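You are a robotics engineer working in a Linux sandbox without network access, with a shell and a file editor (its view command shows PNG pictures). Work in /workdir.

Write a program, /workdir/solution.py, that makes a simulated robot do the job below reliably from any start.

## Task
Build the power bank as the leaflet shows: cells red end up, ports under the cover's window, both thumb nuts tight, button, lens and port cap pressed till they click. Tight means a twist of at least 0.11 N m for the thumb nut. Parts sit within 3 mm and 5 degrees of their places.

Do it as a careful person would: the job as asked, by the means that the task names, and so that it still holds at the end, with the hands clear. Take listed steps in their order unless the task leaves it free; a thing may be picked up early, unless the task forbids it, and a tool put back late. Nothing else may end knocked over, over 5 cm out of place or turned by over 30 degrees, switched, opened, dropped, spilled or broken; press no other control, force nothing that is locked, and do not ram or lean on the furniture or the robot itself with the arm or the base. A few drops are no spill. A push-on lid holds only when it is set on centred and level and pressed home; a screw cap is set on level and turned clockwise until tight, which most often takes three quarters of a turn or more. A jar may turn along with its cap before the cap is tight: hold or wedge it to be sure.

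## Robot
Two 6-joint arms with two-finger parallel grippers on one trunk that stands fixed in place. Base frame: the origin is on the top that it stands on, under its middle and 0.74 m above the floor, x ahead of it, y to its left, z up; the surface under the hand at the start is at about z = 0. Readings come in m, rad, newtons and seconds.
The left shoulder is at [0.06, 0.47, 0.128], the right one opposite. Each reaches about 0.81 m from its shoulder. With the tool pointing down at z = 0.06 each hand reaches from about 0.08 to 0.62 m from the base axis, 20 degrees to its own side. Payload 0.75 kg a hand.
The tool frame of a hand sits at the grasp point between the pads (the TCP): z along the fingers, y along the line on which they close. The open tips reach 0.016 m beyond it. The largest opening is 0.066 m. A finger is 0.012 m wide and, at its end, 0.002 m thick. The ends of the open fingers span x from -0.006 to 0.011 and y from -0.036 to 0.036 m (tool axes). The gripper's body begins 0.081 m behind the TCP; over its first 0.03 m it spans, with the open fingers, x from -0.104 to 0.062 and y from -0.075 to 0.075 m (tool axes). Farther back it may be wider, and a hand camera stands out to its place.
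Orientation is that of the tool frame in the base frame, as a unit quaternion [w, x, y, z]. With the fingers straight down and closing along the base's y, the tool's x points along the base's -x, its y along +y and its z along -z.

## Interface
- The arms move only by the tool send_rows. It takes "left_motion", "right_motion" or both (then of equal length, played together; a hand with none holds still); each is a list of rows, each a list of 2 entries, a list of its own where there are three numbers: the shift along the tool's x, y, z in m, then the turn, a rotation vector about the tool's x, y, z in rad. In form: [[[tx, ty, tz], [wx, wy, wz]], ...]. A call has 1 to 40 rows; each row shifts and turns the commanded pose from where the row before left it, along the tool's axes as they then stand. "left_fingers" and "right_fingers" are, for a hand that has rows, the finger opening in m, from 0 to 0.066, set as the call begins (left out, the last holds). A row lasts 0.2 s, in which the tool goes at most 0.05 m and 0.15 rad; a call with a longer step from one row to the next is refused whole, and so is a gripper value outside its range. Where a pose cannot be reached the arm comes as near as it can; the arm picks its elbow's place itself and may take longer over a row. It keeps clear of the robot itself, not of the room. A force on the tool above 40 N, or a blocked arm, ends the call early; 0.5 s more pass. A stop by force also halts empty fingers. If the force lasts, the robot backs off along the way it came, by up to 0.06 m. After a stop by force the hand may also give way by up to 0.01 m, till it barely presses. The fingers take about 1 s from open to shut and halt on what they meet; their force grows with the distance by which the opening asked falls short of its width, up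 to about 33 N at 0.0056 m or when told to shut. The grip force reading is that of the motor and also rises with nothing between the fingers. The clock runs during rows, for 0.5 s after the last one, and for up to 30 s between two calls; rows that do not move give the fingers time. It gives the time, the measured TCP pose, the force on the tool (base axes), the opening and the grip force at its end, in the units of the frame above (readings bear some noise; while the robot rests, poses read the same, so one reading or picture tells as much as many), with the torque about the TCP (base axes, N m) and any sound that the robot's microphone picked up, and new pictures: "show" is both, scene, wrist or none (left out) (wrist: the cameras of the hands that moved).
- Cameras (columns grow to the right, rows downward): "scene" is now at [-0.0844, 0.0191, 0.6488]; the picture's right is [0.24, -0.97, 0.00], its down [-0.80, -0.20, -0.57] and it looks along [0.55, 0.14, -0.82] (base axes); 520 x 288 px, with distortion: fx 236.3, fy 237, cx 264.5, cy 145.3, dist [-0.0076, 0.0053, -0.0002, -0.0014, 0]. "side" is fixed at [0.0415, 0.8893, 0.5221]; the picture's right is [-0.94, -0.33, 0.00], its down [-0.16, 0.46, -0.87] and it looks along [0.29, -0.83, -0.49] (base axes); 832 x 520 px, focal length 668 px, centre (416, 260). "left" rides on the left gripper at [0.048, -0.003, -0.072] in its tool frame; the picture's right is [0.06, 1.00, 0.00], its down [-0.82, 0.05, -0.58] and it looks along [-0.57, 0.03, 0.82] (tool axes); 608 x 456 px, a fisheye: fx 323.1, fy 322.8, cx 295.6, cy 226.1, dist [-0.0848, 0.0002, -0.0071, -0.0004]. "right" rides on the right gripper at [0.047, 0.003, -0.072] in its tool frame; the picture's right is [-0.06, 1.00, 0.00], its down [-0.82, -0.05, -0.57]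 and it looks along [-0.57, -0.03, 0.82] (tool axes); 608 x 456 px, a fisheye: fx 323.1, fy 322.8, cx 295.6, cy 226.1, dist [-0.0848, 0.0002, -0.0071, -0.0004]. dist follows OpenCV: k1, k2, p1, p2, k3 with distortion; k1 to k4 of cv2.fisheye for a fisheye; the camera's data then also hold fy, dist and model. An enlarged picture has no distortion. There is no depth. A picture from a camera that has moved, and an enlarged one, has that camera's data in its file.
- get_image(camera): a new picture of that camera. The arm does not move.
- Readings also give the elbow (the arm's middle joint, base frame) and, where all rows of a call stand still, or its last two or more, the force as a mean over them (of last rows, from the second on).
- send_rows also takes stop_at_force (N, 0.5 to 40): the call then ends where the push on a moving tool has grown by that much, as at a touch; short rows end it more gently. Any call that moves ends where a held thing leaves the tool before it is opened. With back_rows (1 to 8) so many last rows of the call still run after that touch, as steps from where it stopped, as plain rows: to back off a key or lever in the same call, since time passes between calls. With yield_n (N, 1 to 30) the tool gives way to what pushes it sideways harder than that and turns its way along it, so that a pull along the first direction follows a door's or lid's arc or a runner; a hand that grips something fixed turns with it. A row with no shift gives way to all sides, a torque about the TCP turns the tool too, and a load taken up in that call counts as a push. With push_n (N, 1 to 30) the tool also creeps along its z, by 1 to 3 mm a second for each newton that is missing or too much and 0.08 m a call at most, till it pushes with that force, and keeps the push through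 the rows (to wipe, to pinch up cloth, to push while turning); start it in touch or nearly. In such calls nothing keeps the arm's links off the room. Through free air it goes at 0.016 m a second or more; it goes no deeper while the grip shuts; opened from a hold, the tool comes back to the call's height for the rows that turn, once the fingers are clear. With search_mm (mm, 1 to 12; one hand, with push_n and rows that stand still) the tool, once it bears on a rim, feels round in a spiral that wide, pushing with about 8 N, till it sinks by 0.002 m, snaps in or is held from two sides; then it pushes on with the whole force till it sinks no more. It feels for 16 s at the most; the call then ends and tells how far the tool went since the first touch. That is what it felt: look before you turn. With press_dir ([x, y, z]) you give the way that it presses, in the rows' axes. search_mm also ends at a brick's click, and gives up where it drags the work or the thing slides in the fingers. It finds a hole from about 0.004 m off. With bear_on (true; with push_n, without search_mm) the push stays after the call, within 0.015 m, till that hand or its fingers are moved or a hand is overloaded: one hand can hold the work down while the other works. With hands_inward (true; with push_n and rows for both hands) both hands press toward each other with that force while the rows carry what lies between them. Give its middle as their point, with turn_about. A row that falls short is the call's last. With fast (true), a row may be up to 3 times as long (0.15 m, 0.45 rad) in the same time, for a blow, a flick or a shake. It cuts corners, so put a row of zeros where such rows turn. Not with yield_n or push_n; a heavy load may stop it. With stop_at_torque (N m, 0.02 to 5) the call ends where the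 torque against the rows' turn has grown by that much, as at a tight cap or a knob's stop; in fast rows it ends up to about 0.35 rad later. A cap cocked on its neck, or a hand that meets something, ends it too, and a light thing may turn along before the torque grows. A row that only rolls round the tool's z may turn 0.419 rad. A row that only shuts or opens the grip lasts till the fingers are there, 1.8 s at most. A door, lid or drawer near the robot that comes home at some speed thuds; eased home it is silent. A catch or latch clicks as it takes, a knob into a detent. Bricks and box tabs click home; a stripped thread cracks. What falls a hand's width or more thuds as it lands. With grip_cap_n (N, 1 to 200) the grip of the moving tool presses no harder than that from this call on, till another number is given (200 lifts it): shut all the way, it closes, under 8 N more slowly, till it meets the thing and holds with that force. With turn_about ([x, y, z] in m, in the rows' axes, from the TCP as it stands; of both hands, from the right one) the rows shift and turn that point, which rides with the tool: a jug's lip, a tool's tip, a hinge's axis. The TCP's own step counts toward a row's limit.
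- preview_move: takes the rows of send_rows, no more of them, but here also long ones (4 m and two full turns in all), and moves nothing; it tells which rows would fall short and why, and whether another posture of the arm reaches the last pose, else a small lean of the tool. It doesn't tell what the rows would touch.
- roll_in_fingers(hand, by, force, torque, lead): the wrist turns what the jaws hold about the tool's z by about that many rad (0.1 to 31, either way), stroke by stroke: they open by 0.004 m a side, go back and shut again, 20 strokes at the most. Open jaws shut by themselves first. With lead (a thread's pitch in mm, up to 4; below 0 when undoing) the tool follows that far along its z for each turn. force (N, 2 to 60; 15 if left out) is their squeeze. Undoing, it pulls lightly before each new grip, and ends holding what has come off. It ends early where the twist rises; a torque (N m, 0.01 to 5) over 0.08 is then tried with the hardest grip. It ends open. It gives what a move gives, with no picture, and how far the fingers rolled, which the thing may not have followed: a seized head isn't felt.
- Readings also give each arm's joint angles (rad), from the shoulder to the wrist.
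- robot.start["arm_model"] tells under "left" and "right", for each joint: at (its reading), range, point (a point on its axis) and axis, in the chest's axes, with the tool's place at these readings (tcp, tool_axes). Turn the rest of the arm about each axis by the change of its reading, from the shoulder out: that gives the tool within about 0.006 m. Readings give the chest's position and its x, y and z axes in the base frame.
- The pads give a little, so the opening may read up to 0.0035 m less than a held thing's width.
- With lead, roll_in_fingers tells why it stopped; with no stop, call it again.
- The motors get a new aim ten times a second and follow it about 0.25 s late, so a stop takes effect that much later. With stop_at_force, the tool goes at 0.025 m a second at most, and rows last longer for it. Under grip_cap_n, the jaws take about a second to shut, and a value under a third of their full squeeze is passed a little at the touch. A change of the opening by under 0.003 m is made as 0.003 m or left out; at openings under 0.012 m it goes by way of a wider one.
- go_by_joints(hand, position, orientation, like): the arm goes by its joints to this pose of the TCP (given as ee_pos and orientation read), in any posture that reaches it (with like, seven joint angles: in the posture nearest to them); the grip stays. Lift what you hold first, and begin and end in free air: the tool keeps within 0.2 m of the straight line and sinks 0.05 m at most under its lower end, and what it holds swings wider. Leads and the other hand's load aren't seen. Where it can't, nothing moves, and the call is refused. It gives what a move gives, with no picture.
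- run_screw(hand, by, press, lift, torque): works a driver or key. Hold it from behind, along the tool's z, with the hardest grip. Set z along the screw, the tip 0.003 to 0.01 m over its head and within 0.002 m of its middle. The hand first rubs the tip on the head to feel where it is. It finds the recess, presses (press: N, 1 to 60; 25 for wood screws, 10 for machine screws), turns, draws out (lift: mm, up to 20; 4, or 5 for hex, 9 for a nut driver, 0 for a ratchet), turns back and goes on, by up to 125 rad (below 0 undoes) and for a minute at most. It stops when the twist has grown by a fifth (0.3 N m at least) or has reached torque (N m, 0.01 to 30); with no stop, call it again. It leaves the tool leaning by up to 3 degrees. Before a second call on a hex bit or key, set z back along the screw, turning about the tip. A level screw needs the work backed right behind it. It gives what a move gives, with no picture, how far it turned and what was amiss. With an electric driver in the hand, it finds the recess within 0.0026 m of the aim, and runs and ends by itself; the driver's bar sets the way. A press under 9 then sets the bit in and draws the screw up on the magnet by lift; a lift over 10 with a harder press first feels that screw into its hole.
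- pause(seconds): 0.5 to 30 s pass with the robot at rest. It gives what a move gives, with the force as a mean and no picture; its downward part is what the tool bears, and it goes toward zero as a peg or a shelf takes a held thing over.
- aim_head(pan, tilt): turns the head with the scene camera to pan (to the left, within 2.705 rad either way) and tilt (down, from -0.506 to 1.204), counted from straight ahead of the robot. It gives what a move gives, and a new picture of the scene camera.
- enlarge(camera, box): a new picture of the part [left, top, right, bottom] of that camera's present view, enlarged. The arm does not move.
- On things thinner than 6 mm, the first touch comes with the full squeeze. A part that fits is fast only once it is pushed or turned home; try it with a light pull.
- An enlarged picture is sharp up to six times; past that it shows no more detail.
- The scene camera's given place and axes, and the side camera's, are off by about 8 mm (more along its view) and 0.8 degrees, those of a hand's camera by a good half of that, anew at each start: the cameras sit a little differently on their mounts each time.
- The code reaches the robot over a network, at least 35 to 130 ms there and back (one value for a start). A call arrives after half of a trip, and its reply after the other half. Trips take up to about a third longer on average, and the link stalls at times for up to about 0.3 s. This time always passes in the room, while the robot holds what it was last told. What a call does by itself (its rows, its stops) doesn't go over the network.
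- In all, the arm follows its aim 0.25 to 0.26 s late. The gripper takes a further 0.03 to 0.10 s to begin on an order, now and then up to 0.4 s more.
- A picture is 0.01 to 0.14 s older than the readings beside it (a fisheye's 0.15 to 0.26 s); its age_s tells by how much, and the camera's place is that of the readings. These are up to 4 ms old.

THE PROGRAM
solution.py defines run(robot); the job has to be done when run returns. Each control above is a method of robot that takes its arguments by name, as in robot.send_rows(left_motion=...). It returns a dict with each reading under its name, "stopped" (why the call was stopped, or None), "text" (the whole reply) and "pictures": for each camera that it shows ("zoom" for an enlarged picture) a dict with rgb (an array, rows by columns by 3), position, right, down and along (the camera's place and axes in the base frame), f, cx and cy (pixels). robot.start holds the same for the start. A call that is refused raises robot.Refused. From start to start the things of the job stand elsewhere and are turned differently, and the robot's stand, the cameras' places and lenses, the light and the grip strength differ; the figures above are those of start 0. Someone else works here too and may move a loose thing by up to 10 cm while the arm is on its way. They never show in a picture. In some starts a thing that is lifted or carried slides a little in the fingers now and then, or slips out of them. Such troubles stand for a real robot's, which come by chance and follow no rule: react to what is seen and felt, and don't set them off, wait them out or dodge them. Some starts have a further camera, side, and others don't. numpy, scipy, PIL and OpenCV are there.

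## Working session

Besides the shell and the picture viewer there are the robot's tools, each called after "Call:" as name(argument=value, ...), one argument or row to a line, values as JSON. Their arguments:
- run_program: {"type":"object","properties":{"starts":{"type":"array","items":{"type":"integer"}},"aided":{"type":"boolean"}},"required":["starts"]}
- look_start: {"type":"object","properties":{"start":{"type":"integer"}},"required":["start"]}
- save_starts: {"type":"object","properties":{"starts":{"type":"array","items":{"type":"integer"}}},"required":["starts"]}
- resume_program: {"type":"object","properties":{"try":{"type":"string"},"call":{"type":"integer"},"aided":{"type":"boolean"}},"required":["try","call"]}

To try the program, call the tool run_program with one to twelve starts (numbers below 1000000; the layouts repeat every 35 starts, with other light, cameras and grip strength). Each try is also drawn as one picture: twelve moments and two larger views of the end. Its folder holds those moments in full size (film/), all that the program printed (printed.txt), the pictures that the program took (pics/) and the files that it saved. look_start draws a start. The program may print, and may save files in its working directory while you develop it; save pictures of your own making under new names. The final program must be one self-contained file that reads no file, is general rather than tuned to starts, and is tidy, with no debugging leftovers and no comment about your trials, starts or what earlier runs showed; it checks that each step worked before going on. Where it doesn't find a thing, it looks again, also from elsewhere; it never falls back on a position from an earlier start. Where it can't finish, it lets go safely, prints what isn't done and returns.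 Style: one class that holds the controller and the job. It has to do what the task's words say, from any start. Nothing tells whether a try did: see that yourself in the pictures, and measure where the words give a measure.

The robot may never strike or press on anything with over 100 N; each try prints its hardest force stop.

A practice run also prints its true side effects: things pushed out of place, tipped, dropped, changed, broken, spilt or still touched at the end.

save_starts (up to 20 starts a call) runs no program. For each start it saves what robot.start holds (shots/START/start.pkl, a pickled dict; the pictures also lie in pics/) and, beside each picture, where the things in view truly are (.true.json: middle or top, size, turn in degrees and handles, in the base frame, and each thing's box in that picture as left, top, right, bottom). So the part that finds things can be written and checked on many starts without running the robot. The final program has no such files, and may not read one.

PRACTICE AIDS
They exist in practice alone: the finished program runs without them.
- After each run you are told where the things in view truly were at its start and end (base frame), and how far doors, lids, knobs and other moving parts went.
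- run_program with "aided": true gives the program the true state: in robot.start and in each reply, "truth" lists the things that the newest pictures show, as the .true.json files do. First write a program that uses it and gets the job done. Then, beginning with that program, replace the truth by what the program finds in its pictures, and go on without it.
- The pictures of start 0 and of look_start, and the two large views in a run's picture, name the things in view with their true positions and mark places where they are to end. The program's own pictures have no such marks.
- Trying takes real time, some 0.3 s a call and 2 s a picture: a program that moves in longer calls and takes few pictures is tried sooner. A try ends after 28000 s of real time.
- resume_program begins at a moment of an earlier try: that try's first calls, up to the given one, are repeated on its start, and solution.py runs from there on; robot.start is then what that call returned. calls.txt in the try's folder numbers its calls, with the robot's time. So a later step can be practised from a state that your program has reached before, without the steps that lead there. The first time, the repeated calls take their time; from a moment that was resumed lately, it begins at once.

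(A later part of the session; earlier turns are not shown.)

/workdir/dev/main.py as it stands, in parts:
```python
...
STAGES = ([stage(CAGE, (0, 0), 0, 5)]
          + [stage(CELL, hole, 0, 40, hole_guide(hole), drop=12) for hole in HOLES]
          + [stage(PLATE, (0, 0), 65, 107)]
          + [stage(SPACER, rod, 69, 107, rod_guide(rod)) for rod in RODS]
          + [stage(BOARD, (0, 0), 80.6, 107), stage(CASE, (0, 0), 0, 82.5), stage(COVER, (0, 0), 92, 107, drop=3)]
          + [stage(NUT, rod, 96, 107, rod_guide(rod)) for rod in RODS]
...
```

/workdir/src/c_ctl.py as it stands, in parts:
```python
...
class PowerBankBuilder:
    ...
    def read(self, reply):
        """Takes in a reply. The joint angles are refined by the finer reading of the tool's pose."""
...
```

```bash
cd /workdir; cat src/c_ctl.py
```

```text
# ---------------------------------------------------------------- the job

# An arm's calibration: joint offsets, the place and turn of its foot, those of its camera's mount.
CALIBRATION_SPREAD = np.r_[[0.008] * 3, [0.04] * 3, [0.012, 0.012, 0.005], [0.008, 0.008, 0.015], [0.004] * 3, [0.008] * 3]
VIEW_NOISE = np.r_[[0.13 * MM] * 3, [0.0005] * 3]
TRAVEL = 0.19                                     # a tool height above everything on the mat
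# Tool poses that show each hand camera the mat: the place, then yaw, lean and tip in degrees.
CALIBRATION_POSES = {
    "left": (((0.31, 0.14, 0.21), 0, -12, 0), ((0.29, 0.15, 0.19), -45, 0, 0), ((0.308, 0.17, 0.17), -90, 0, 0),
             ((0.29, 0.20, 0.18), -90, 25, 0), ((0.30, 0.06, 0.17), -90, 5, 0), ((0.308, 0.10, 0.18), -90, -25, 0),
             ((0.22, 0.14, 0.18), -90, 0, 25), ((0.37, 0.16, 0.18), -90, 0, -25), ((0.30, 0.28, 0.18), -90, -8, 0),
             ((0.308, 0.18, 0.18), 60, -8, 0), ((0.33, 0.27, 0.21), 0, -15, 0)),
    "right": (((0.30, -0.05, 0.20), 0, -12, 0), ((0.26, -0.07, 0.17), 45, 0, 0), ((0.26, -0.11, 0.16), 90, 15, 0),
              ((0.26, -0.03, 0.16), 90, -15, 0), ((0.32, -0.06, 0.16), 90, 0, 22), ((0.19, -0.05, 0.16), 70, 0, -22),
              ((0.22, -0.05, 0.14), 10, 10, 0))}
PARK = (0.33, 0.42, 0.24)                         # from the robot's base, to the arm's own side
SEEK = np.array([(0, 0), (0, 0), (1, 0), (-1, 0), (0, 1), (0, -1)]) * 1.2 * MM      # offsets for a part that does not go in
GAPE, RELEASE = 5 * MM, 3 * MM                    # how far each finger stands off a part before and after a grip


class Unfinished(Exception):
    """A step that could not be done."""


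class Mishap(Exception):
    """Something went wrong that another try can put right."""


class PowerBankBuilder:
    """Calibrates the arms, then fetches and fits the parts in the leaflet's order."""

    def __init__(self, robot):
        self.robot = robot
        self.left, self.right = self.arms = [
            SimpleNamespace(name=name, side=side, q=None, aim=None, way=np.zeros(6), trim=np.zeros((2, 6)), opening=OPEN,
                            width=OPEN, force=np.zeros(3), adrift=False, rested=True, held=None, gripped=None, grip_width=0.0, foot=np.eye(4), mount=None,
                            calibration=np.zeros(18), sightings=[])
            for name, side in (("left", 1), ("right", -1))]
        self.parts, self.base = [], frame(BASE)
        self.read(robot.start)
        for arm in self.arms:
            arm.mount = inverse(forward(arm.side, arm.q)) @ given_pose(self.picture(arm.name))
            self.lose_aim(arm)

    # ---- readings and moves

    def read(self, reply):
        """Takes in a reply. The joint angles are refined by the finer reading of the tool's pose."""
        for arm in self.arms:
            q = np.delete(reply[arm.name + "_joint angles"], 2)
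            told = frame(reply[arm.name + "_ee_pos"])
            told[:3, :3] = Rotation.from_quat(np.roll(reply[arm.name + "_orientation"], -1)).as_matrix()
            pose, slope = slopes(lambda joints: forward(arm.side, joints), q)
            weighted = slope.T * np.r_[[1e8] * 3, [1e6] * 3]
            arm.q = q + np.linalg.solve(weighted @ slope + 2e6 * np.eye(6), weighted @ gap(pose, told))
            arm.width = reply[arm.name + "_grip_width"]
            arm.force = np.array(reply[arm.name + "_ft_force"])
        return reply

    def tool(self, arm, q=None, calibration=None):
        """The tool's true pose on the mat."""
        c = arm.calibration if calibration is None else calibration
        return frame(c[6:9], c[9:12]) @ arm.foot @ forward(arm.side, (arm.q if q is None else q) + c[:6])

    def mount(self, arm, calibration=None):
        c = arm.calibration if calibration is None else calibration
        return frame(c[12:15], c[15:]) @ arm.mount

    def joints(self, arm, pose):
        """The joint readings at which the tool truly has this pose."""
        c = arm.calibration
        return joints_for(arm.side, inverse(frame(c[6:9], c[9:12]) @ arm.foot) @ pose) - c[:6]

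    def reaches(self, arm, pose):
        q = self.joints(arm, pose)
        return bool(np.all(q > JOINT_LOW) and np.all(q < JOINT_HIGH) and q[2] + arm.calibration[2] > 0.4)

    def send(self, arm, aims, fingers=None, **options):
        """Runs the arm through these joint aims, one row each."""
        rows, pose = [], forward(arm.side, arm.aim)
        for aim in aims:
            target = forward(arm.side, aim)
            change = step(pose, target)
            count = int(max(np.linalg.norm(change[:3]) / 0.048, np.linalg.norm(change[3:]) / 0.145)) + 1
            stops = [between(pose, target, part / count) for part in range(count + 1)]
            rows += [step(a, b).reshape(2, 3).tolist() for a, b in zip(stops, stops[1:])]
            pose, arm.aim = target, aim
        if fingers is not None:
            arm.opening = options[arm.name + "_fingers"] = float(np.clip(fingers, 0, OPEN))
        arm.rested = False
        for first in range(0, len(rows), 40):
            reply = self.read(self.robot.send_rows(**{arm.name + "_motion": rows[first:first + 40]}, **options))
            if reply["stopped"] or "out of reach" in reply["text"]:
                self.lose_aim(arm)
                break
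        if arm.held is not None and arm.width < 0.5 * arm.grip_width:
            arm.held = None
            raise Mishap("it slipped out of the fingers")
        return reply

    def lose_aim(self, arm):
        """After a move that the robot steered itself, its aim is known only to be near the tool."""
        arm.aim, arm.way, arm.adrift = arm.q.copy(), np.zeros(6), True

    def lag(self, arm, q):
        return friction_lag(arm.side, q, arm.way) + arm.trim[0] + arm.way * arm.trim[1]

    def follow(self, arm, path, free=True, **options):
        """Runs the arm through these joint angles, aiming ahead of them by what friction holds back."""
        aims, last = [], arm.q
        for q in path:
            moved = np.abs(q - last) > 0.0015
            arm.way = np.where(moved, np.sign(q - last), arm.way)
            last = np.where(moved, q, last)
            aims.append(q + self.lag(arm, q))
        moved = np.abs(path[-1] - arm.q) > 0.01
        reply = self.send(arm, aims, **options)
        if free and not arm.adrift and not reply["stopped"]:
            arm.trim += np.array([np.ones(6), arm.way]) * moved * np.clip(path[-1] - arm.q, -0.006, 0.006) * 0.15
        return reply

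    def move(self, arm, *poses, pace=0.04, **options):
        """Moves the tool in straight lines through the poses, by pace a row, and eases into the last."""
        path, start = [], self.tool(arm)
        for pose in poses:
            change = gap(start, pose)
            swing = np.abs(self.joints(arm, pose) - self.joints(arm, start)).max()
            count = int(max(np.linalg.norm(change[:3]) / pace, max(swing, np.linalg.norm(change[3:])) / 0.13)) + 1
            parts = np.arange(1, count + 1) / count
            if pose is poses[-1] and np.linalg.norm(change[:3]) / count > 0.012:
                parts = np.r_[parts[:-1], 1 - 0.3 / count, 1]
            path += [self.joints(arm, self.blend(arm, start, pose, part)) for part in parts]
            start = pose
        return self.follow(arm, path, **options)

    def blend(self, arm, start, end, part):
        """A pose on the way; the wrist turns the way round that its joints allow."""
        first, last = self.joints(arm, start), self.joints(arm, end)
        if np.abs(last - first)[3:].max() < 0.5:
            return between(start, end, part)
        pose = self.tool(arm, first + part * (last - first))
        pose[:3, 3] = start[:3, 3] + part * (end[:3, 3] - start[:3, 3])
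        return self.within_reach(arm, pose)

    def anchor(self, arm):
        """In free air, makes the robot's aim a known one again."""
        aim = arm.q + self.lag(arm, arm.q)
        pose = forward(arm.side, aim)
        try:
            self.read(self.robot.go_by_joints(
                hand=arm.name, position=pose[:3, 3].tolist(), like=np.insert(arm.q, 2, 0).tolist(),
                orientation=np.roll(Rotation.from_matrix(pose[:3, :3]).as_quat(), 1).tolist()))
            arm.aim, arm.adrift = aim, False
        except self.robot.Refused:
            pass

    # ---- pictures

    def picture(self, camera, box=None):
        if box is None:
            return self.robot.get_image(camera=camera)["pictures"][camera]
        return self.robot.enlarge(camera=camera, box=[int(side) for side in box])["pictures"]["zoom"]

    def look(self, arm, box=None):
        """A view of the hand's camera once the arm is at rest, with the fingers masked out."""
        if not arm.rested:
            self.read(self.robot.pause(seconds=0.5))
            arm.rested = True
        mount = self.mount(arm)
        holding = arm.held is not None
        fingers = [carried(inverse(mount), corners) for corners in finger_points(arm.width + holding * 1.5 * MM)]
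        view = make_view(self.picture(arm.name, box), self.tool(arm) @ mount, fingers)
        view.any_step = 0.5 * holding
        return view

    def close_look(self, arm, wide, points):
        """An enlarged view of the points."""
        spots = pixels(wide, points)
        size = np.array(wide.clear.shape[::-1])
        side = np.clip(np.ptp(spots, axis=0).max() + 24, 104, size[1])
        corner = np.clip((spots.min(0) + spots.max(0) - side) / 2, 0, size - side)
        view = self.look(arm, np.r_[corner, corner + side])
        view.centre += 0.5 * view.focal / wide.focal
        return view

    # ---- calibration

    def find_mat(self):
        """Places the mat roughly from the head camera, by its blue and its orange plate."""
        picture = self.picture("scene")
        view, grain, low = make_view(picture, given_pose(picture)), 4 * MM, np.array([-0.05, -0.6])
        colours, shown, _ = plan_view(view, MAT_TOP, low, (0.75, 0.9), grain)
        red, green, blue = np.moveaxis(colours / (colours.sum(2, keepdims=True) + 30), 2, 0)
        evidence = np.where(blue - np.maximum(green, red + 0.06) > 0.04, 1.0, -0.6 * (colours.sum(2) > 170)) * shown
        size = np.round((MAT_HIGH - MAT_LOW) / grain).astype(int)
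        best = (0, None)
        for yaw in np.arange(-20, 21, 2) * DEG:
            template = np.zeros(size + 50, np.float32)
            corners = carried(frame(turn=(0, 0, yaw)), [(x, y, 0) for x, y in ((1, 1), (1, -1), (-1, -1), (-1, 1))]
                              * np.r_[size / 2, 0])[:, :2] + (size + 49) / 2
            cv2.fillConvexPoly(template, np.round(corners[:, ::-1]).astype(np.int32), 1)
            score = cv2.matchTemplate(evidence.astype(np.float32), template, cv2.TM_CCORR) / template.sum()
            if score.max() > best[0]:
                middle = low + (np.array(np.unravel_index(score.argmax(), score.shape)) + (size + 49) / 2) * grain
                best = score.max(), frame((*middle, 0), (0, 0, yaw)) @ frame((*(MAT_LOW + MAT_HIGH) / -2, 0))
        if best[0] < 0.15:
            return False
        guesses = [fit([view], mat_edges, pose, (0.02, 0.02, 0.001, 0.002, 0.002, 0.05), 8 * MM)
                   for pose in scan(view, mat_edges, [best[1]], 0.03)]
        mat = max(guesses, key=lambda guess: guess.share).pose
        for arm in self.arms:
            arm.foot = inverse(frame((*mat[:2, 3], 0), (0, 0, yaw_of(mat))))
        return True

    def solve_calibration(self, arm):
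        """Fits the arm's calibration to all its sightings of the mat and gives its covariance."""
        for _ in range(2):
            information = np.diag(CALIBRATION_SPREAD ** -2)
            pull = -information @ arm.calibration
            for q, camera, weight in arm.sightings:
                pose, slope = slopes(lambda c: self.tool(arm, q, c) @ self.mount(arm, c), arm.calibration)
                miss = gap(pose, camera)
                weight = weight / (1 + miss @ weight @ miss / 30) if len(arm.sightings) > 3 else weight
                information += slope.T @ weight @ slope
                pull += slope.T @ weight @ miss
            arm.calibration = arm.calibration + np.linalg.solve(information, pull)
        return np.linalg.inv(information)

    def sight_mat(self, arm, covariance):
        """Measures the camera's pose against the mat and adds it to the arm's sightings, if the fit is good."""
        view = self.look(arm)
        slope = slopes(lambda c: self.tool(arm, None, c) @ self.mount(arm, c), arm.calibration)[1]
        spread = np.sqrt(np.diag(slope @ covariance @ slope.T)) + VIEW_NOISE
        doubt = 2 * (spread[:3].max() + 0.25 * spread[3:].max())
        pivot = frame((*view.pose[:2, 3], 0))
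        model = lambda eye: placed(inverse(pivot), mat_edges(eye + pivot[:3, 3]))
        starts = [pivot]
        if doubt > 5 * MM:
            turns = [pivot @ frame(turn=(0, 0, yaw)) for yaw in np.array((0, -1.2, 1.2)) * spread[5]]
            starts = scan(view, model, turns, min(doubt, 0.045), 6)
        found = max((fit([view], model, start, (0.02,) * 3 + (0.06,) * 3, min(doubt + 2 * MM, 7 * MM)) for start in starts),
                    key=lambda guess: guess.share * guess.count, default=None)
        if found is None or found.share < 0.5:
            return None
        camera = pivot @ inverse(found.pose) @ view.pose
        lever = np.eye(6)
        lever[:3, 3:] = np.cross(camera[:3, 3] - pivot[:3, 3], np.eye(3))
        scatter = lever @ np.linalg.inv(found.information + np.eye(6)) @ lever.T + np.diag(VIEW_NOISE ** 2)
        arm.sightings.append((arm.q, camera, np.linalg.inv(scatter)))
        return view

    def within_reach(self, arm, pose):
        """The pose, drawn toward the shoulder as far as needed."""
        toward = carried(arm.foot, SHOULDER * (1, arm.side, 1))[:2] - pose[:2, 3]
        for part in np.arange(0, 0.5, 0.01):
            if self.reaches(arm, shifted(pose, *(toward * part))):
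                break
        return shifted(pose, *(toward * part))

    def park(self, arm):
        pose = arm.foot @ tool_pose(np.multiply(PARK, (1, arm.side, 1)), 0)
        if np.linalg.norm(gap(self.tool(arm), pose)[:2]) > 0.1:
            self.travel(arm, pose)

    def column(self, arm, pose, height):
        """Poses that rise from a pose to a height, as straight up as the arm's reach allows."""
        rise = height - pose[2, 3]
        count = int(rise / 0.05) + 1 if rise > 0.01 else 0
        poses = [self.within_reach(arm, shifted(pose, z=rise * (index + 1) / count)) for index in range(count)]
        return poses[-1:] if count and np.allclose(poses[-1][:2, 3], pose[:2, 3]) else poses

    def travel(self, arm, pose, height=TRAVEL, **options):
        """Goes to a pose by way of a safe height."""
        if arm.adrift:
            self.move(arm, *self.column(arm, self.tool(arm), height) or [self.tool(arm)])
            self.anchor(arm)
        return self.move(arm, *self.column(arm, self.tool(arm), height), *self.column(arm, pose, height)[::-1], pose, **options)

    def calibrate(self, arm):
        """Shows the camera the mat from all sides and gives the views."""
        covariance, views = np.diag(CALIBRATION_SPREAD ** 2), []
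        for place, *angles in CALIBRATION_POSES[arm.name] * 2:
            if len(arm.sightings) == len(CALIBRATION_POSES[arm.name]):
                break
            self.travel(arm, self.within_reach(arm, tool_pose(place, *np.radians(angles))), height=0.14)
            view = self.sight_mat(arm, covariance)
            if view:
                covariance = self.solve_calibration(arm)
                views.append(view)
        if len(views) < 5:
            raise Unfinished(f"the {arm.name} hand's camera does not find the mat")
        for view, (_, camera, _) in zip(views, arm.sightings):
            view.pose = camera
        return views
```

```bash
cd /workdir; cat src/d_hand.py; cat dev/harness.py; cat dev/lg.sh dev/fv.py dev/off.py dev/build.py
```

```text
    # ---- fine moves

    def line_up(self, arm, pose, point, above=0.0, length=0.0, tolerance=0.55 * MM):
        """Stops the tool so that the shoulder alone, in lowering it by above, brings its point onto that of the pose.

        The heavy joints stick and slip, so the wrist takes out what they miss. Length is how far
        from the point a turn about the vertical matters. Gives the miss that is left.
        """
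        goal = self.joints(arm, pose)
        slope = slopes(lambda q: self.tool(arm, q) @ frame(point), goal)[1]
        slope *= np.array([1, 1, 1, 0.02, 0.02, length + 0.005])[:, None]
        lift = np.eye(6)[1] * above / slope[2, 1]
        self.follow(arm, [(arm.q + goal + lift) / 2] + [goal + lift] * 3)
        for attempt in range(7):
            off = arm.q - goal
            off[1] -= slope[2] @ off / slope[2, 1]
            miss = np.linalg.norm((slope @ off)[[0, 1, 5]])
            height = slope[2] @ (arm.q - goal) - above
            self.note("line", attempt, 1000 * (slope @ off)[[0, 1, 5]], round(1000 * height, 1))
            if (miss < tolerance * (1 + 0.1 * attempt) and abs(height) < max(MM, 0.4 * above)) or attempt == 6:
                return miss
            change = goal + lift - arm.q
            if np.abs(change[[0, 2]]).max() < (0.012 if attempt else 0.009):
                fine = [1, 3, 4, 5][:3 + (length > 0)]
                change = np.zeros(6)
                change[fine] = -np.linalg.lstsq(slope[:, fine], slope @ (arm.q - goal - lift), rcond=None)[0]
                change[1] *= abs(height) > max(0.7 * MM, 0.3 * above)
            self.nudge(arm, change)

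    def nudge(self, arm, change, rows=2, **options):
        """Turns some joints a little and lets the others rest."""
        turned, heavy = np.abs(change) > 0.0007, np.array([False, True, True, False, False, False])
        start, before = arm.q, self.lag(arm, arm.q)
        arm.way = np.where(turned, np.sign(change), arm.way * ~heavy)
        aim = self.lag(arm, start) + np.where(heavy, start, arm.aim - before)
        reply = self.send(arm, [aim + change * turned * min(row / rows, 1) for row in range(1, rows + 2)], **options)
        self.note("   nudge", 1000 * change, 1000 * (arm.q - start))
        return reply

    def lower(self, arm, depth, **options):
        """Lowers the tool by the shoulder alone."""
        slope = slopes(lambda q: self.tool(arm, q), arm.q)[1]
        return self.nudge(arm, -np.eye(6)[1] * depth / slope[2, 1], 2 + int(depth / (4 * MM)), **options)

    def fingers(self, arm, opening, **options):
        return self.send(arm, [arm.aim], opening, **options)

    # ---- grips

    def obstacles(self, without, near):
        """Points on all that stands near a place."""
        points = np.vstack([FIXTURES] + [carried(part.pose, part.kind.skin) for part in self.parts if part is not without])
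        return points[np.linalg.norm(points[:, :2] - near[:2], axis=1) < 0.15]

    def room(self, arm, pose, kind, gape, obstacles):
        """Rates a pose of the hand round a part by the room that it has, and by how easy it is for the arm."""
        if pose[2, 2] > -0.1 or not self.reaches(arm, pose) or not self.reaches(arm, shifted(pose, z=0.04)):
            return -1.0
        widest = min(kind.width + 2 * gape, OPEN)
        corners = carried(pose, np.vstack([*finger_points(widest), HAND_CORNERS]))
        above_floor = (corners[:, 2] - floor_under(corners)).min()
        room = min(hand_distance(carried(inverse(pose), obstacles), kind.width, widest).min(initial=1), 3 * above_floor)
        q = self.joints(arm, pose)
        strain = 0.3 * abs(q[5]) + abs(q[3]) + 3 * max(0.7 - q[4], 0.7 - q[2], 0) + 3 * np.arccos(-pose[2, 2])
        return min(room, 0.004 + 0.1 * min(room, 0.012)) - 0.0005 * strain

    def plan(self, arm, part, seat, leans):
        """The best grip for taking a part from where it is to a seat: its rating, the hand's pose on the part,
        and the poses of the part, among those that look alike, at both ends."""
        kind, plans = part.kind, []
        here, there = self.obstacles(part, part.pose[:3, 3]), self.obstacles(part, seat[:3, 3])
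        for lean in leans:
            for yaw in (-90, 90)[:1 + (len(kind.alike) == 1)]:
                grip = tool_pose(kind.grip * UP, yaw * DEG, lean * DEG) @ frame(-PAD)
                ends = [max(((self.room(arm, pose @ turn @ grip, kind, gape, obstacles), pose @ turn) for turn in kind.alike),
                            key=lambda entry: entry[0])
                        for pose, gape, obstacles in ((part.pose, GAPE, here), (seat, RELEASE, there))]
                rating = min(ends[0][0], ends[1][0]) + 0.2 * (ends[0][0] + ends[1][0])
                plans.append(SimpleNamespace(rating=rating, grip=grip, start=ends[0][1], seat=ends[1][1], lean=lean))
        return max(plans, key=lambda plan: plan.rating)

    def measure(self, arm, kind, pose, spread, reach):
        """Fits a part's pose to a view of the hand's camera, and again to an enlarged one."""
        wide = self.look(arm)
        rough = fit([wide], kind.edges, pose, spread, reach)
        close = self.close_look(arm, wide, carried(rough.pose, kind.skin))
        found = fit([close], kind.edges, rough.pose, spread, 1 * MM)
        self.note("measure", kind.name, 1000 * step(pose, found.pose), round(rough.share, 2), round(found.share, 2))
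        self.fits.append((self.robot.n, kind.name, found.pose, close.pose))
        return found

    def pick(self, arm, part, plan):
        kind = part.kind
        self.travel(arm, plan.start @ plan.grip @ frame((0, 0, -0.035)), fingers=OPEN)
        found = self.measure(arm, kind, plan.start, (0.005, 0.005, 0.0002, 0.002, 0.002, 0.1 * (not kind.round) + 1e-4), 4 * MM)
        part.pose = found.pose
        pose = part.pose @ plan.grip
        self.move(arm, pose @ frame((0, 0, -0.018)), fingers=min(kind.width + 2 * GAPE, OPEN))
        self.line_up(arm, pose, PAD, 0.018, tolerance=1 * MM)
        self.lower(arm, self.tool(arm)[2, 3] - pose[2, 3])
        self.note("at grip", 1000 * step(pose, self.tool(arm)))
        reply = self.fingers(arm, 0, grip_cap_n=kind.squeeze if kind.squeeze < 33 else 200)
        self.note("shut", arm.width, reply[arm.name + "_grasp_force"], 1000 * step(pose, self.tool(arm)))
        if not kind.width - 4 * MM < arm.width < kind.width + 2 * MM:
            raise Mishap("the fingers did not close on it")
        arm.held, arm.grip_width = inverse(self.tool(arm)) @ part.pose, arm.width
        arm.held = arm.gripped = shifted(arm.held, y=-carried(arm.held, kind.grip * UP)[1])
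        self.move(arm, shifted(self.tool(arm), z=0.025), pace=0.008)

    def measure_held(self, arm, kind, wide):
        """Measures how the part lies in the fingers, in which it may have slid."""
        pose = self.tool(arm) @ arm.gripped
        spread = (0.001, 0.001, 0.001, 0.02, 0.02, 0.02 * (not kind.round) + 1e-4)
        view = self.close_look(arm, wide, np.vstack([carried(shifted(pose, z=slide), kind.skin) for slide in (0, -0.008)]))
        found = fit([view], kind.edges, pose, spread, 1.5 * MM)
        for slide in ((0, 0, -3), (0, 0, -6), (0, 0, -9), (3, 0, -2), (-3, 0, -2), (0, 3, -2), (0, -3, -2), (0, 0, 3)):
            other = fit([view], kind.edges, shifted(pose, *np.multiply(slide, MM)), spread, 2 * MM)
            if other.share > found.share + 0.06:
                found = other
        self.note("held", kind.name, 1000 * step(pose, found.pose), round(found.share, 2), "pad", 1000 * (carried(inverse(self.tool(arm)) @ found.pose, kind.grip * UP) - PAD))
        self.fits.append((self.robot.n, kind.name, found.pose, view.pose))
        arm.held = inverse(self.tool(arm)) @ found.pose

    def measure_guide(self, arm, guide, wide):
        """The base's pose as the guide shows it; the stack has some play."""
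        edges = placed(self.base, guide(carried(inverse(self.base), wide.pose[:3, 3])))
        view = self.close_look(arm, wide, edges[:, :3])
        found = fit([view], guide, self.base, (0.001, 0.001, 0.0001, 1e-4, 1e-4, 0.01), 2 * MM)
        self.note("guide", 1000 * step(self.base, found.pose), round(found.share, 2), found.count)
        self.fits.append((self.robot.n, STAGES.index(next(s for s in STAGES if s.guide is guide)), found.pose, view.pose))
        return found.pose if found.share > 0.4 else self.base

    def off_seat(self, arm, seat):
        """How far the held part is to the side of a seat, and how far above it."""
        off = gap(seat, self.tool(arm) @ arm.held)
        return np.hypot(*off[:2]), off[2]

    def aim_at(self, arm, stage, seat, aside):
        """Measures the held part and its guide, lines them up, and gives the seat's measured pose."""
        kind, wide = stage.kind, self.look(arm)
        self.measure_held(arm, kind, wide)
        if stage.guide:
            seat = self.measure_guide(arm, stage.guide, wide) @ inverse(self.base) @ seat
        mouth = shifted(seat, *aside, stage.entry)
        self.line_up(arm, mouth @ inverse(arm.held), arm.held[:3, 3], 0.005, kind.half[1] * (not kind.round))
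        return seat

    def hover(self, arm, stage, seat):
        safe = ROD_TOP + 0.025 + self.tool(arm)[2, 3] - (self.tool(arm) @ arm.held)[2, 3]
        self.travel(arm, shifted(seat, z=stage.entry + 0.02) @ inverse(arm.held), height=safe)

    def insert(self, arm, stage, planned):
        """Lowers the held part onto its seat."""
        depth = min(stage.entry, 0.007)
        for aside in SEEK:
            seat = self.aim_at(arm, stage, planned, aside)
            mouth, end = shifted(seat, z=stage.entry), shifted(seat, z=stage.drop)
            self.lower(arm, self.off_seat(arm, mouth)[1] + depth)
            self.note("in", 1000 * gap(mouth, self.tool(arm) @ arm.held), arm.force)
            side, height = self.off_seat(arm, mouth)
            if side < 3 * MM and height < -0.5 * depth:
                self.move(arm, end @ inverse(arm.held), pace=0.006, free=False)
                self.note("down", 1000 * gap(end, self.tool(arm) @ arm.held), arm.force, arm.width)
                side, height = self.off_seat(arm, end)
                if side < 3 * MM and height < 3 * MM:
                    return
            self.note("JAM")
            self.move(arm, shifted(self.tool(arm), z=0.015 - self.off_seat(arm, mouth)[1]), pace=0.008, free=False)
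        raise Mishap("it does not go in")

    def inspect(self, stage):
        """Looks at the stack from above, measures its rods, and gives the fit of the part that was put on."""
        arm = self.left
        self.travel(arm, tool_pose((*BASE[:2], 0.165), -90 * DEG), height=0.16, fingers=OPEN)
        wide = self.look(arm)
        view = self.close_look(arm, wide, carried(self.base, skin(rectangle(0.03, 0.06), 0.06, 0.11, 0.05)))
        view.any_step = 0.5
        rods = fit([view], rod_edges, self.base, (0.001, 0.001, 0.0001, 1e-4, 1e-4, 0.015), 2.5 * MM)
        self.note("rods", 1000 * step(frame(BASE), rods.pose), round(rods.share, 2))
        if rods.share > 0.7:
            self.base = rods.pose
        view.any_step, seat = 0.0, self.base @ stage.seat
        found = fit([view], stage.kind.edges, seat, (0.001, 0.001, 0.002, 0.01, 0.01, 0.02), 2 * MM)
        self.note("inspect", stage.kind.name, 1000 * step(seat, found.pose), round(found.share, 2))
        self.fits.append((self.robot.n, stage.kind.name, found.pose, view.pose))
        return found

    def set_down(self, arm, part, seat):
        pose = seat @ inverse(arm.held)
        self.travel(arm, shifted(pose, z=0.02))
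        self.line_up(arm, pose, PAD, 0.012, tolerance=2 * MM)
        self.lower(arm, self.tool(arm)[2, 3] - pose[2, 3] + 0.7 * MM)
        self.note("set", 1000 * gap(seat, self.tool(arm) @ arm.held), arm.force)

    def release(self, arm, part):
        self.fingers(arm, min(part.kind.width + 2 * RELEASE, OPEN))
        part.pose, arm.held = self.tool(arm) @ arm.held, None
        self.move(arm, shifted(self.tool(arm), z=0.03), pace=0.012)

import pickle,time,sys,traceback,os
import main
from main import *
np.set_printoptions(precision=2,suppress=True,linewidth=200)
KINDS={k.name:k for k in vars(main).values() if isinstance(k,SimpleNamespace) and hasattr(k,'edges')}
class Pk(pickle.Pickler):
    def persistent_id(s,o): return o.name if isinstance(o,SimpleNamespace) and hasattr(o,'edges') else None
class Un(pickle.Unpickler):
    def persistent_load(s,n): return KINDS[n]
LOG=sys.stdout if os.getcwd() in('/workdir','/workdir/dev') else open('log.txt','w')
class Proxy:
    def __init__(s,robot,n=0): s._r=robot;s.n=n;s.start=robot.start;s.Refused=robot.Refused;s.log=[];s.last=robot.start;s.clock=robot.start.get('clock',0)
    def __getattr__(s,name):
        f=getattr(s._r,name)
        def call(**k):
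            s.n+=1
            try: r=f(**k)
            except s._r.Refused as e: print('REFUSED',s.n,name,e);raise
            s.log.append((s.n,name,k,{a:b for a,b in r.items() if a!='pictures'}))
            if 'clock' in r: s.last=r;s.clock=r['clock']
            if r['stopped']: print('  [%d] stopped: %s'%(s.n,r['stopped'][:150]),file=LOG)
            odd={a:b for a,b in r.items() if 'sound' in a or 'heard' in a}
            if odd or name in('roll_in_fingers',) or 'push_n' in k: print(s.n,'TEXT',odd,' | '.join(l for l in r['text'].split('\n') if not l.startswith(('left_','right_','chest','head pan'))),file=LOG)
            return r
        return call
class Dev(PowerBankBuilder):
    def __init__(s,robot,state=None):
        s.looks=[];s.moves=[];s.fits=[]
        if state is None: super().__init__(Proxy(robot))
        else:
            n,d=state;s.__dict__.update(d);s.robot=Proxy(robot,n)
    def look(s,arm,box=None):
        v=super().look(arm,box);v.n=s.robot.n
        s.looks.append(dict(n=s.robot.n,arm=arm.name,q=arm.q.copy(),width=arm.width,box=box,view=v));return v
    def send(s,arm,aims,*a,**k):
        q0=arm.q.copy();r=super().send(arm,aims,*a,**k)
        s.moves.append(dict(n=s.robot.n,arm=arm.name,q0=q0,q=arm.q.copy(),aims=np.array(aims),way=arm.way.copy(),trim=arm.trim.copy(),force=arm.force,stopped=r['stopped']));return r
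    def note(s,*w): print(s.robot.n,*w,file=LOG,flush=True)
    def checkpoint(s,name):
        d={k:v for k,v in s.__dict__.items() if k not in('robot','looks','moves','fits')}
        Pk(open(f'ck_{name}.pkl','wb')).dump((s.robot.n,d));print(f'== {name}: call {s.robot.n} clock {s.robot.clock:.0f}',flush=True)
    def dump(s):
        for l in s.looks:
            v=l.pop('view',None)
            if v is not None: l.update(pose=v.pose,centre=v.centre)
        Pk(open('dev.pkl','wb')).dump(dict(looks=s.looks,moves=s.moves,fits=s.fits,arms=s.arms,calls=s.robot.log,parts=getattr(s,'parts',[])))
def go(robot,job,state=None):
    b=Dev(robot,Un(open(state,'rb')).load() if state else None);t=time.process_time()
    try: job(b)
    except Exception: print(traceback.format_exc())
    finally: b.dump();print('cpu %.1f clock %.0f calls %d'%(time.process_time()-t,b.robot.clock,b.robot.n))
def peek(b,arm,target,size,yaw,lean,dist,ang=15,tip=0):
    T=tool_pose((0,0,0),yaw*DEG,lean*DEG,tip*DEG);local=np.array([.048-dist*np.sin(ang*DEG),0,-.072+dist*np.cos(ang*DEG)])
    T[:3,3]=np.array(target)-T[:3,:3]@local;T=b.within_reach(arm,T)
    if np.linalg.norm(T[:2,3]-b.tool(arm)[:2,3])>.1 or abs(b.joints(arm,T)-arm.q)[5]>.5: b.travel(arm,T,height=.17)
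    else: b.move(arm,T)
    w=b.look(arm);pts=np.array(target)+np.array([(x,y,z) for x in(-1,1) for y in(-1,1) for z in(-1,1)])*size
    return w,b.close_look(arm,w,pts)

def P(kind,x,y,z,yaw=0): return SimpleNamespace(kind=kind,pose=frame((x,y,z),(0,0,yaw*DEG)))
def do(b,part,k,leans=(0,-8,8,-16,16),keep=False):
    arm=b.left;st=STAGES[k]
    for k in range(3):
        try:
            plan=b.plan(arm,part,shifted(b.base@st.seat,z=st.drop),leans);b.note('PLAN',part.kind.name,round(plan.rating*1000,1),plan.lean,round(yaw_of(plan.start)/DEG),round(yaw_of(plan.seat)/DEG))
            assert plan.rating>-.003
            b.pick(arm,part,plan);seat=shifted(plan.seat,z=-st.drop);b.hover(arm,st,seat)
            if keep: return seat
            b.insert(arm,st,seat);b.release(arm,part);part.pose=seat;b.inspect(st);return plan
        except Mishap as e:
            b.note('MISHAP',e);print('MISHAP',b.robot.n,e)
            if arm.held is not None: raise
    raise Unfinished
def relay(b,arm,part,seat,leans=(0,-8,8,-16,16)):
    for k in range(3):
        try:
            plan=b.plan(arm,part,seat,leans);b.note('PLAN',part.kind.name,round(plan.rating*1000,1),plan.lean,round(yaw_of(plan.start)/DEG),round(yaw_of(plan.seat)/DEG))
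            assert plan.rating>-.003
            b.pick(arm,part,plan);b.set_down(arm,part,plan.seat);b.release(arm,part);part.pose=plan.seat;return
        except Mishap as e: b.note('MISHAP',e);print('MISHAP',b.robot.n,e)
#!/bin/bash
grep -v nudge /workdir/runs/$1/log.txt | cut -c1-${2:-150} | awk '/ line /{l=$0;next}{if(l)print l;l="";print}'
from off import *
# fv.py RUN cols width [w] n...  : overlays of recorded fits
r=Run(sys.argv[1]);ims=[];F={f[0]:f for f in r.fits};ns=[int(a) for a in sys.argv[4:]] or sorted(F)
for n in ns:
    v=r.view(n,False);f=F.get(n) or F.get(n+1)
    im=draw(v,KINDS[f[1]].edges if f[1] in KINDS else STAGES[f[1]].guide,f[2],mask=True) if f else draw(v);cv2.putText(im,str(n),(3,32),0,1.1,(0,255,255),2);ims.append(im)
mont(ims,'/workdir/tmp/a.jpg',int(sys.argv[2]),int(sys.argv[3]))
import sys,glob,json,pickle,os,time;sys.path.insert(0,'/workdir/dev')
from main import *
from harness import Un,KINDS
from mont import mont
np.set_printoptions(precision=2,suppress=True,linewidth=200)
class Run:
    def __init__(s,d):
        s.d=d=d if '/' in d else sorted(glob.glob('/workdir/runs/'+d))[-1];s.__dict__.update(Un(open(d+'/dev.pkl','rb')).load());s.b=PowerBankBuilder.__new__(PowerBankBuilder);s.arm={a.name:a for a in s.arms};s.look={l['n']:l for l in s.looks}
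        fs=sorted(glob.glob(d+'/pics/*.png'),key=lambda f:int(os.path.basename(f).split('_')[0]));ns=[c[0] for c in s.calls if c[1] in('get_image','enlarge','aim_head')];s.files=dict(zip(ns[::-1],fs[::-1]))
        s.start=int(d.split('start')[-1].split('_')[0])
    def pic(s,n):
        f=s.files[n];p=json.load(open(f[:-4]+'.json'));p['rgb']=cv2.imread(f)[...,::-1].copy();return p
    def view(s,n,final=True):
        l=s.look[n];a=s.arm[l['arm']];m=s.b.mount(a);pose=s.b.tool(a,l['q'])@m if final else l['pose']
        for q,c,_ in a.sightings:
            if final and np.allclose(q,l['q']): pose=c
        v=make_view(s.pic(n),pose,[carried(inverse(m),c) for c in finger_points(l['width'])]);v.centre=l['centre'];v.n=n;v.tool=pose@inverse(m);return v
    def truth(s):
        th=json.load(open(f'/workdir/shots/{s.start%35}/pics/000_scene.true.json'))['things']
        o=[x for x in th if x['name']=='contact plate'][0]['centre'][1]-.01
        for x in th: x['centre'][1]-=o
        return th
def draw(v,model=None,pose=None,scale=1,im=None,col=(255,0,255),mask=False):
    if im is None: im=cv2.resize(v.rgb[...,::-1],None,fx=scale,fy=scale,interpolation=cv2.INTER_CUBIC)
    if mask:
        for c in cv2.findContours(v.clear,cv2.RETR_LIST,cv2.CHAIN_APPROX_NONE)[0]: cv2.polylines(im,[(c*scale).astype(np.int32)],True,(0,255,255),1)
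    if model is not None:
        e,p,n=edges_in(v,model,np.eye(4) if pose is None else pose)
        for q in p: cv2.circle(im,tuple(np.round(((q+.5)*scale-.5)*8).astype(int)),8,col,-1,cv2.LINE_AA,3)
    return im
def ortho(v,c,z,w,h,grain,gain=1):
    im,ok,_=plan_view(v,z,(c[0]-w/2,c[1]-h/2),(c[0]+w/2,c[1]+h/2),grain);return np.clip(im[::-1,::-1,::-1]*gain*(.5+.5*ok[::-1,::-1,None]),0,255).astype(np.uint8)

def recal(r,ns=None):
    for a in r.arms:
        ls=[l for l in r.looks if l['arm']==a.name and l['box'] is None];vs=[r.view(l['n']) for l in ls];a.sightings=[]
        for l,v in zip(ls,vs):
            a.q=l['q'];r.b.look=lambda arm:v;r.b.sight_mat(a,np.eye(18)*1e-9)
        r.b.solve_calibration(a);r.b.solve_calibration(a)
        print(a.name,len(a.sightings),np.array([gap(r.b.tool(a,q)@r.b.mount(a),cam) for q,cam,w in a.sightings]).std(0)*1000);a.sightings=[]
import glob
open('/workdir/dev/main.py','w').write(''.join(open(f).read() for f in sorted(glob.glob('/workdir/src/*.py'))))
```

```bash
cd /workdir; dev/lg.sh 019_start0 | head -60; python3 - <<'E'
s=open('src/d_hand.py').read()
s=s.replace('STAGES.index(next(s for s in STAGES if s.guide is guide))','[s.guide for s in STAGES].index(guide)')
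open('src/d_hand.py','w').write(s)
E
python3 dev/build.py
```

```text
284 rods [ 0.14  0.06  0.1  -0.    0.    3.15] 0.98
284 inspect plate [ 0.35  0.42 -0.13  3.53  0.86 -3.69] 0.91
285 PLAN spacer 1.1 0 180 165
289 measure spacer [-0.28  0.44  0.43  2.24 -0.19  0.  ] 0.81 0.92
291 line 0 [-0.09 -0.82 -0.04] -1.5
292 at grip [-0.53 -1.12  1.04  2.76 -5.43  7.93]
293 shut 0.0106 33.3 [-0.29 -1.39  1.34  4.5  -3.42  7.15]
296 line 0 [-0.5  -0.69 -0.01] -1.6
297 set [-0.54 -1.93  0.94  2.58  0.   -0.84] [-3.6 -6.6  5. ]
300 PLAN spacer 3.4 -8 15 0
304 measure spacer [-0.26 -1.57  0.22  0.74 -0.35 -0.  ] 0.98 0.84
306 line 0 [-0.27 -0.51  0.01] -1.3
307 at grip [-1.96 -0.27  1.19  1.62 -5.87 -1.79]
308 shut 0.0106 32.4 [-2.18 -0.31  1.15  1.62 -6.1  -1.72]
313 held spacer [ 0.26 -0.23 -0.67 16.85  0.81  0.03] 0.82 pad [ 1.79  0.27 -0.56]
314 guide [-0.45 -0.77  0.    0.   -0.    2.36] 0.12 24
318 line 3 [-0.16  0.06  0.  ] 0.1
319 in [ 0.31 -0.38 -6.72 -1.17 15.91  0.4 ] [-4.2  4.4  0.8]
320 down [ 0.53 -0.53  0.02  1.42  6.37  1.87] [2.2 0.  6.8] 0.0106
326 rods [ 0.59  1.13  0.12 -0.01  0.   -2.63] 0.5
326 inspect spacer [ 0.22 -0.69  0.49  2.33 -0.4   0.  ] 0.71
326 PLAN spacer 2.9 -8 90 -180
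330 measure spacer [ 0.37 -0.61  0.13  0.71  0.2   0.  ] 0.97 0.92
338 line 6 [-1.94  1.3  -0.04] 4.3
339 at grip [ 1.32 -2.31  1.59 -0.96 -1.52 12.31]
340 shut 0.0106 33.1 [ 1.42 -2.39  1.6  -0.78 -1.53 12.43]
345 held spacer [ 0.25  0.06 -0.42 23.56  0.9   0.03] 0.72 pad [-1.55  0.26 -1.2 ]
346 guide [-0.34  0.42  0.01 -0.   -0.   -1.74] 0.92 24
```

Call:
resume_program(
  try="016_start0",
  call=280,
)

```text
start 0: the program ran to its end; ended at 483 s after 101 calls; force stops 0; side effects: bank board is still touched; picture: runs/020_start0/film.png
truly, at the start (base frame, m): cell cage middle [0.456, 0.183, 0.028], turned -122.0 degrees; cell middle [0.264, 0.478, 0.041], turned 172.0 degrees; cell middle [0.248, 0.39, 0.041], turned -90.0 degrees; cell middle [0.248, 0.34, 0.041], turned -90.0 degrees; cell middle [0.248, 0.29, 0.041], turned -90.0 degrees; cell middle [0.3, 0.44, 0.041], turned -90.0 degrees; cell middle [0.3, 0.39, 0.041], turned -90.0 degrees; cell middle [0.3, 0.34, 0.041], turned -90.0 degrees; cell middle [0.3, 0.29, 0.041], turned -90.0 degrees; contact plate middle [0.251, 0.01, 0.022], turned -90.0 degrees; spacer middle [0.325, -0.149, 0.006], turned -97.0 degrees; spacer middle [0.215, -0.084, 0.014], turned 175.0 degrees; charger board middle [0.331, 0.01, 0.026], turned -90.0 degrees; orange case middle [0.413, 0.405, 0.054], turned -90.0 degrees; top cover middle [0.418, 0.01, 0.026], turned -90.0 degrees; thumb nut middle [0.241, -0.15, 0.009], turned -64.0 degrees
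truly, at the end (base frame, m): cell cage middle [0.308, 0.17, 0.036], turned -89.0 degrees; cell middle [0.297, 0.202, 0.049], turned 53.0 degrees; cell middle [0.298, 0.181, 0.049], turned -124.0 degrees; cell middle [0.298, 0.16, 0.049], turned -124.0 degrees; cell middle [0.319, 0.202, 0.049], turned -123.0 degrees; contact plate middle [0.309, 0.171, 0.083], turned -89.0 degrees; spacer middle [0.197, -0.043, 0.006], turned 68.0 degrees; charger board middle [0.331, 0.01, 0.026], turned -90.0 degrees; orange case middle [0.413, 0.405, 0.054], turned -90.0 degrees; top cover middle [0.418, 0.01, 0.026], turned -90.0 degrees; thumb nut middle [0.241, -0.15, 0.009], turned -64.0 degrees; thumb nut middle [0.423, -0.135, 0.015], turned -153.0 degrees; button cap middle [0.431, -0.092, 0.014], turned -90.0 degrees; torch lens middle [0.431, 0.108, 0.014], turned -90.0 degrees; port cap middle [0.376, 0.161, 0.016], turned 149.0 degrees; white charging lead middle [0.267, -0.21, 0.002]
MISHAP 355 the fingers did not close on it
MISHAP 369 the fingers did not close on it
MISHAP 381 the fingers did not close on it
Traceback (most recent call last):
  File "/workdir/dev/harness.py", line 49, in go
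    try: job(b)
         ~~~^^^
  File "solution.py", line 10, in job
    do(b,b.parts[14],11)
    ~~^^^^^^^^^^^^^^^^^^
  File "/workdir/dev/harness.py", line 73, in do
    raise Unfinished
main.Unfinished

cpu 1.9 clock 482 calls 381
```

```bash
cd /workdir; dev/lg.sh 020_start0 | tail -60; sed -n 1,200p runs/020_start0/log.txt | sed -n '/^32[6-9]/,/^35[0-5]/p' | cut -c1-170 | head -70
```

```text
284 rods [ 0.15  0.06  0.09 -0.    0.    3.15] 1.0
284 inspect plate [ 0.35  0.42 -0.09  3.82  1.19 -3.67] 0.91
285 PLAN spacer 1.1 0 180 165
289 measure spacer [-0.27  0.16  0.43  2.24 -0.17  0.  ] 0.79 0.94
295 line 4 [-0.92  0.76 -0.09] -1.4
296 at grip [ -0.72   1.9   -1.22 -10.76  -9.31  15.47]
297 shut 0.0106 33.6 [ -0.51   2.04  -0.93 -11.82  -9.04  18.54]
300 line 0 [ 0.36 -1.51 -0.03] -3.0
301 set [ 0.64 -1.   -0.01  6.42 -1.43 -7.61] [ -4.7 -10.8   4.6]
304 PLAN spacer 3.4 -8 15 0
308 measure spacer [ 0.63 -1.54  0.16  0.67 -0.24 -0.  ] 0.98 0.82
313 line 3 [ 0.12  0.01 -0.  ] 0.5
314 at grip [ 0.35  0.62  0.73 -3.8  12.05  0.7 ]
315 shut 0.0106 33.1 [ 0.18  0.7   0.78 -3.83 12.05  0.64]
320 held spacer [ 0.26 -0.27 -0.5  23.33  1.    0.06] 0.76 pad [-0.82  0.27 -0.33]
321 guide [-0.18  1.61 -0.01 -0.   -0.    0.92] 0.46 24
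322 line 0 [0.05 0.24 0.01] -1.2
323 in [ 0.65  0.59 -0.35  0.23  0.68 -1.36] [-10.   10.2   9. ]
323 JAM
327 held spacer [ 0.32 -0.3  -0.48 19.68 -4.18  0.02] 0.76 pad [-0.82  0.28 -0.34]
328 guide [-0.35 -1.13  0.    0.   -0.    1.81] 0.17 24
333 line 4 [-0.02  0.23 -0.01] 1.0
334 in [-0.49  1.52 -6.52 24.71  8.68 -1.24] [-3.8  4.3 -0.6]
335 down [ 0.3   0.6  -0.17  4.05 -0.13  6.42] [ 0.2 -3.   6.9] 0.0106
341 rods [-0.17  1.69  0.11 -0.01 -0.   -8.18] 0.48
341 inspect spacer [-0.04  0.12  0.36 -0.76  1.01  0.  ] 0.67
341 PLAN spacer 2.9 -8 90 -180
345 measure spacer [ 0.44 -0.32  0.21  1.25  0.05  0.  ] 0.95 0.9
353 line 6 [ 0.16 -5.34 -0.04] 4.7
354 at grip [  0.55 -10.25  -9.78  45.83 -14.05  15.99]
355 shut 0.0 25.7 [ -1.02 -11.    -7.87  47.61 -13.9   14.05]
355 MISHAP the fingers did not close on it
355 PLAN spacer 3.2 8 -90 0
359 measure spacer [ 0.41  2.99 -0.   -0.01 -0.01 -0.  ] 0.06 0.03
367 line 6 [ 7.21 -5.04  0.02] -1.6
368 at grip [  8.73  10.65  -5.17 -51.3   19.39   2.18]
369 shut 0.0 24.2 [  8.78  10.7   -4.04 -50.67  19.31   2.1 ]
369 MISHAP the fingers did not close on it
369 PLAN spacer 3.3 8 -90 0
373 measure spacer [ 1.25  3.44  0.   -0.02 -0.01  0.  ] 0.06 0.05
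379 line 4 [-0.21  0.01  0.  ] 1.4
380 at grip [-0.35 -1.13  2.29 18.39  7.63 -2.52]
381 shut 0.0 23.4 [-0.22  0.88  2.83  9.17  8.54 -0.74]
381 MISHAP the fingers did not close on it
327 held spacer [ 0.32 -0.3  -0.48 19.68 -4.18  0.02] 0.76 pad [-0.82  0.28 -0.34]
328 guide [-0.35 -1.13  0.    0.   -0.    1.81] 0.17 24
329 line 0 [-0.02  0.7  -0.01] -1.0
330    nudge [ 0.   -0.    0.    2.07 -2.51  0.  ] [ 6.3   0.67  1.81  2.92 -7.08  8.46]
330 line 1 [-1.4  -2.03  0.01] -1.9
331    nudge [  0.    -4.71   0.   -11.2    2.89   0.  ] [  0.34  -7.42   0.21 -10.73   6.94  -0.2 ]
331 line 2 [-0.79  0.54 -0.01] 1.0
332    nudge [ 0.    0.    0.   -1.04 -4.28  0.  ] [ -0.44   0.3   -1.31  -0.5  -10.41  -0.01]
332 line 3 [ 1.14 -1.25 -0.01] 1.0
333    nudge [0.   0.   0.   0.21 7.85 0.  ] [ 0.55 -0.44  1.19 -1.44  7.16  0.21]
333 line 4 [-0.02  0.23 -0.01] 1.0
334    nudge [ 0.   36.97  0.    0.    0.    0.  ] [-0.27 36.31  0.01 -1.8   5.33  1.14]
334 in [-0.49  1.52 -6.52 24.71  8.68 -1.24] [-3.8  4.3 -0.6]
335 down [ 0.3   0.6  -0.17  4.05 -0.13  6.42] [ 0.2 -3.   6.9] 0.0106
341 rods [-0.17  1.69  0.11 -0.01 -0.   -8.18] 0.48
341 inspect spacer [-0.04  0.12  0.36 -0.76  1.01  0.  ] 0.67
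341 PLAN spacer 2.9 -8 90 -180
345 measure spacer [ 0.44 -0.32  0.21  1.25  0.05  0.  ] 0.95 0.9
347 line 0 [ 0.75 -0.67 -0.01] 2.3
348    nudge [  1.95  -8.11  23.14  -3.02 -14.42   2.54] [ 1.77 -1.07 -0.25 -0.59 -8.76  8.41]
348 line 1 [ 0.5  -2.73  0.03] 2.9
349    nudge [ 0.17 -7.04 23.39 -2.43 -5.66 -5.87] [  3.12  -2.76   6.89 -10.19 -18.17 -10.86]
349 line 2 [ 1.67 -5.08 -0.03] 2.0
350    nudge [-2.94 -4.28 16.5   7.77 12.51  4.99] [-7.67 -0.94 -0.09  7.3  26.51 12.17]
```

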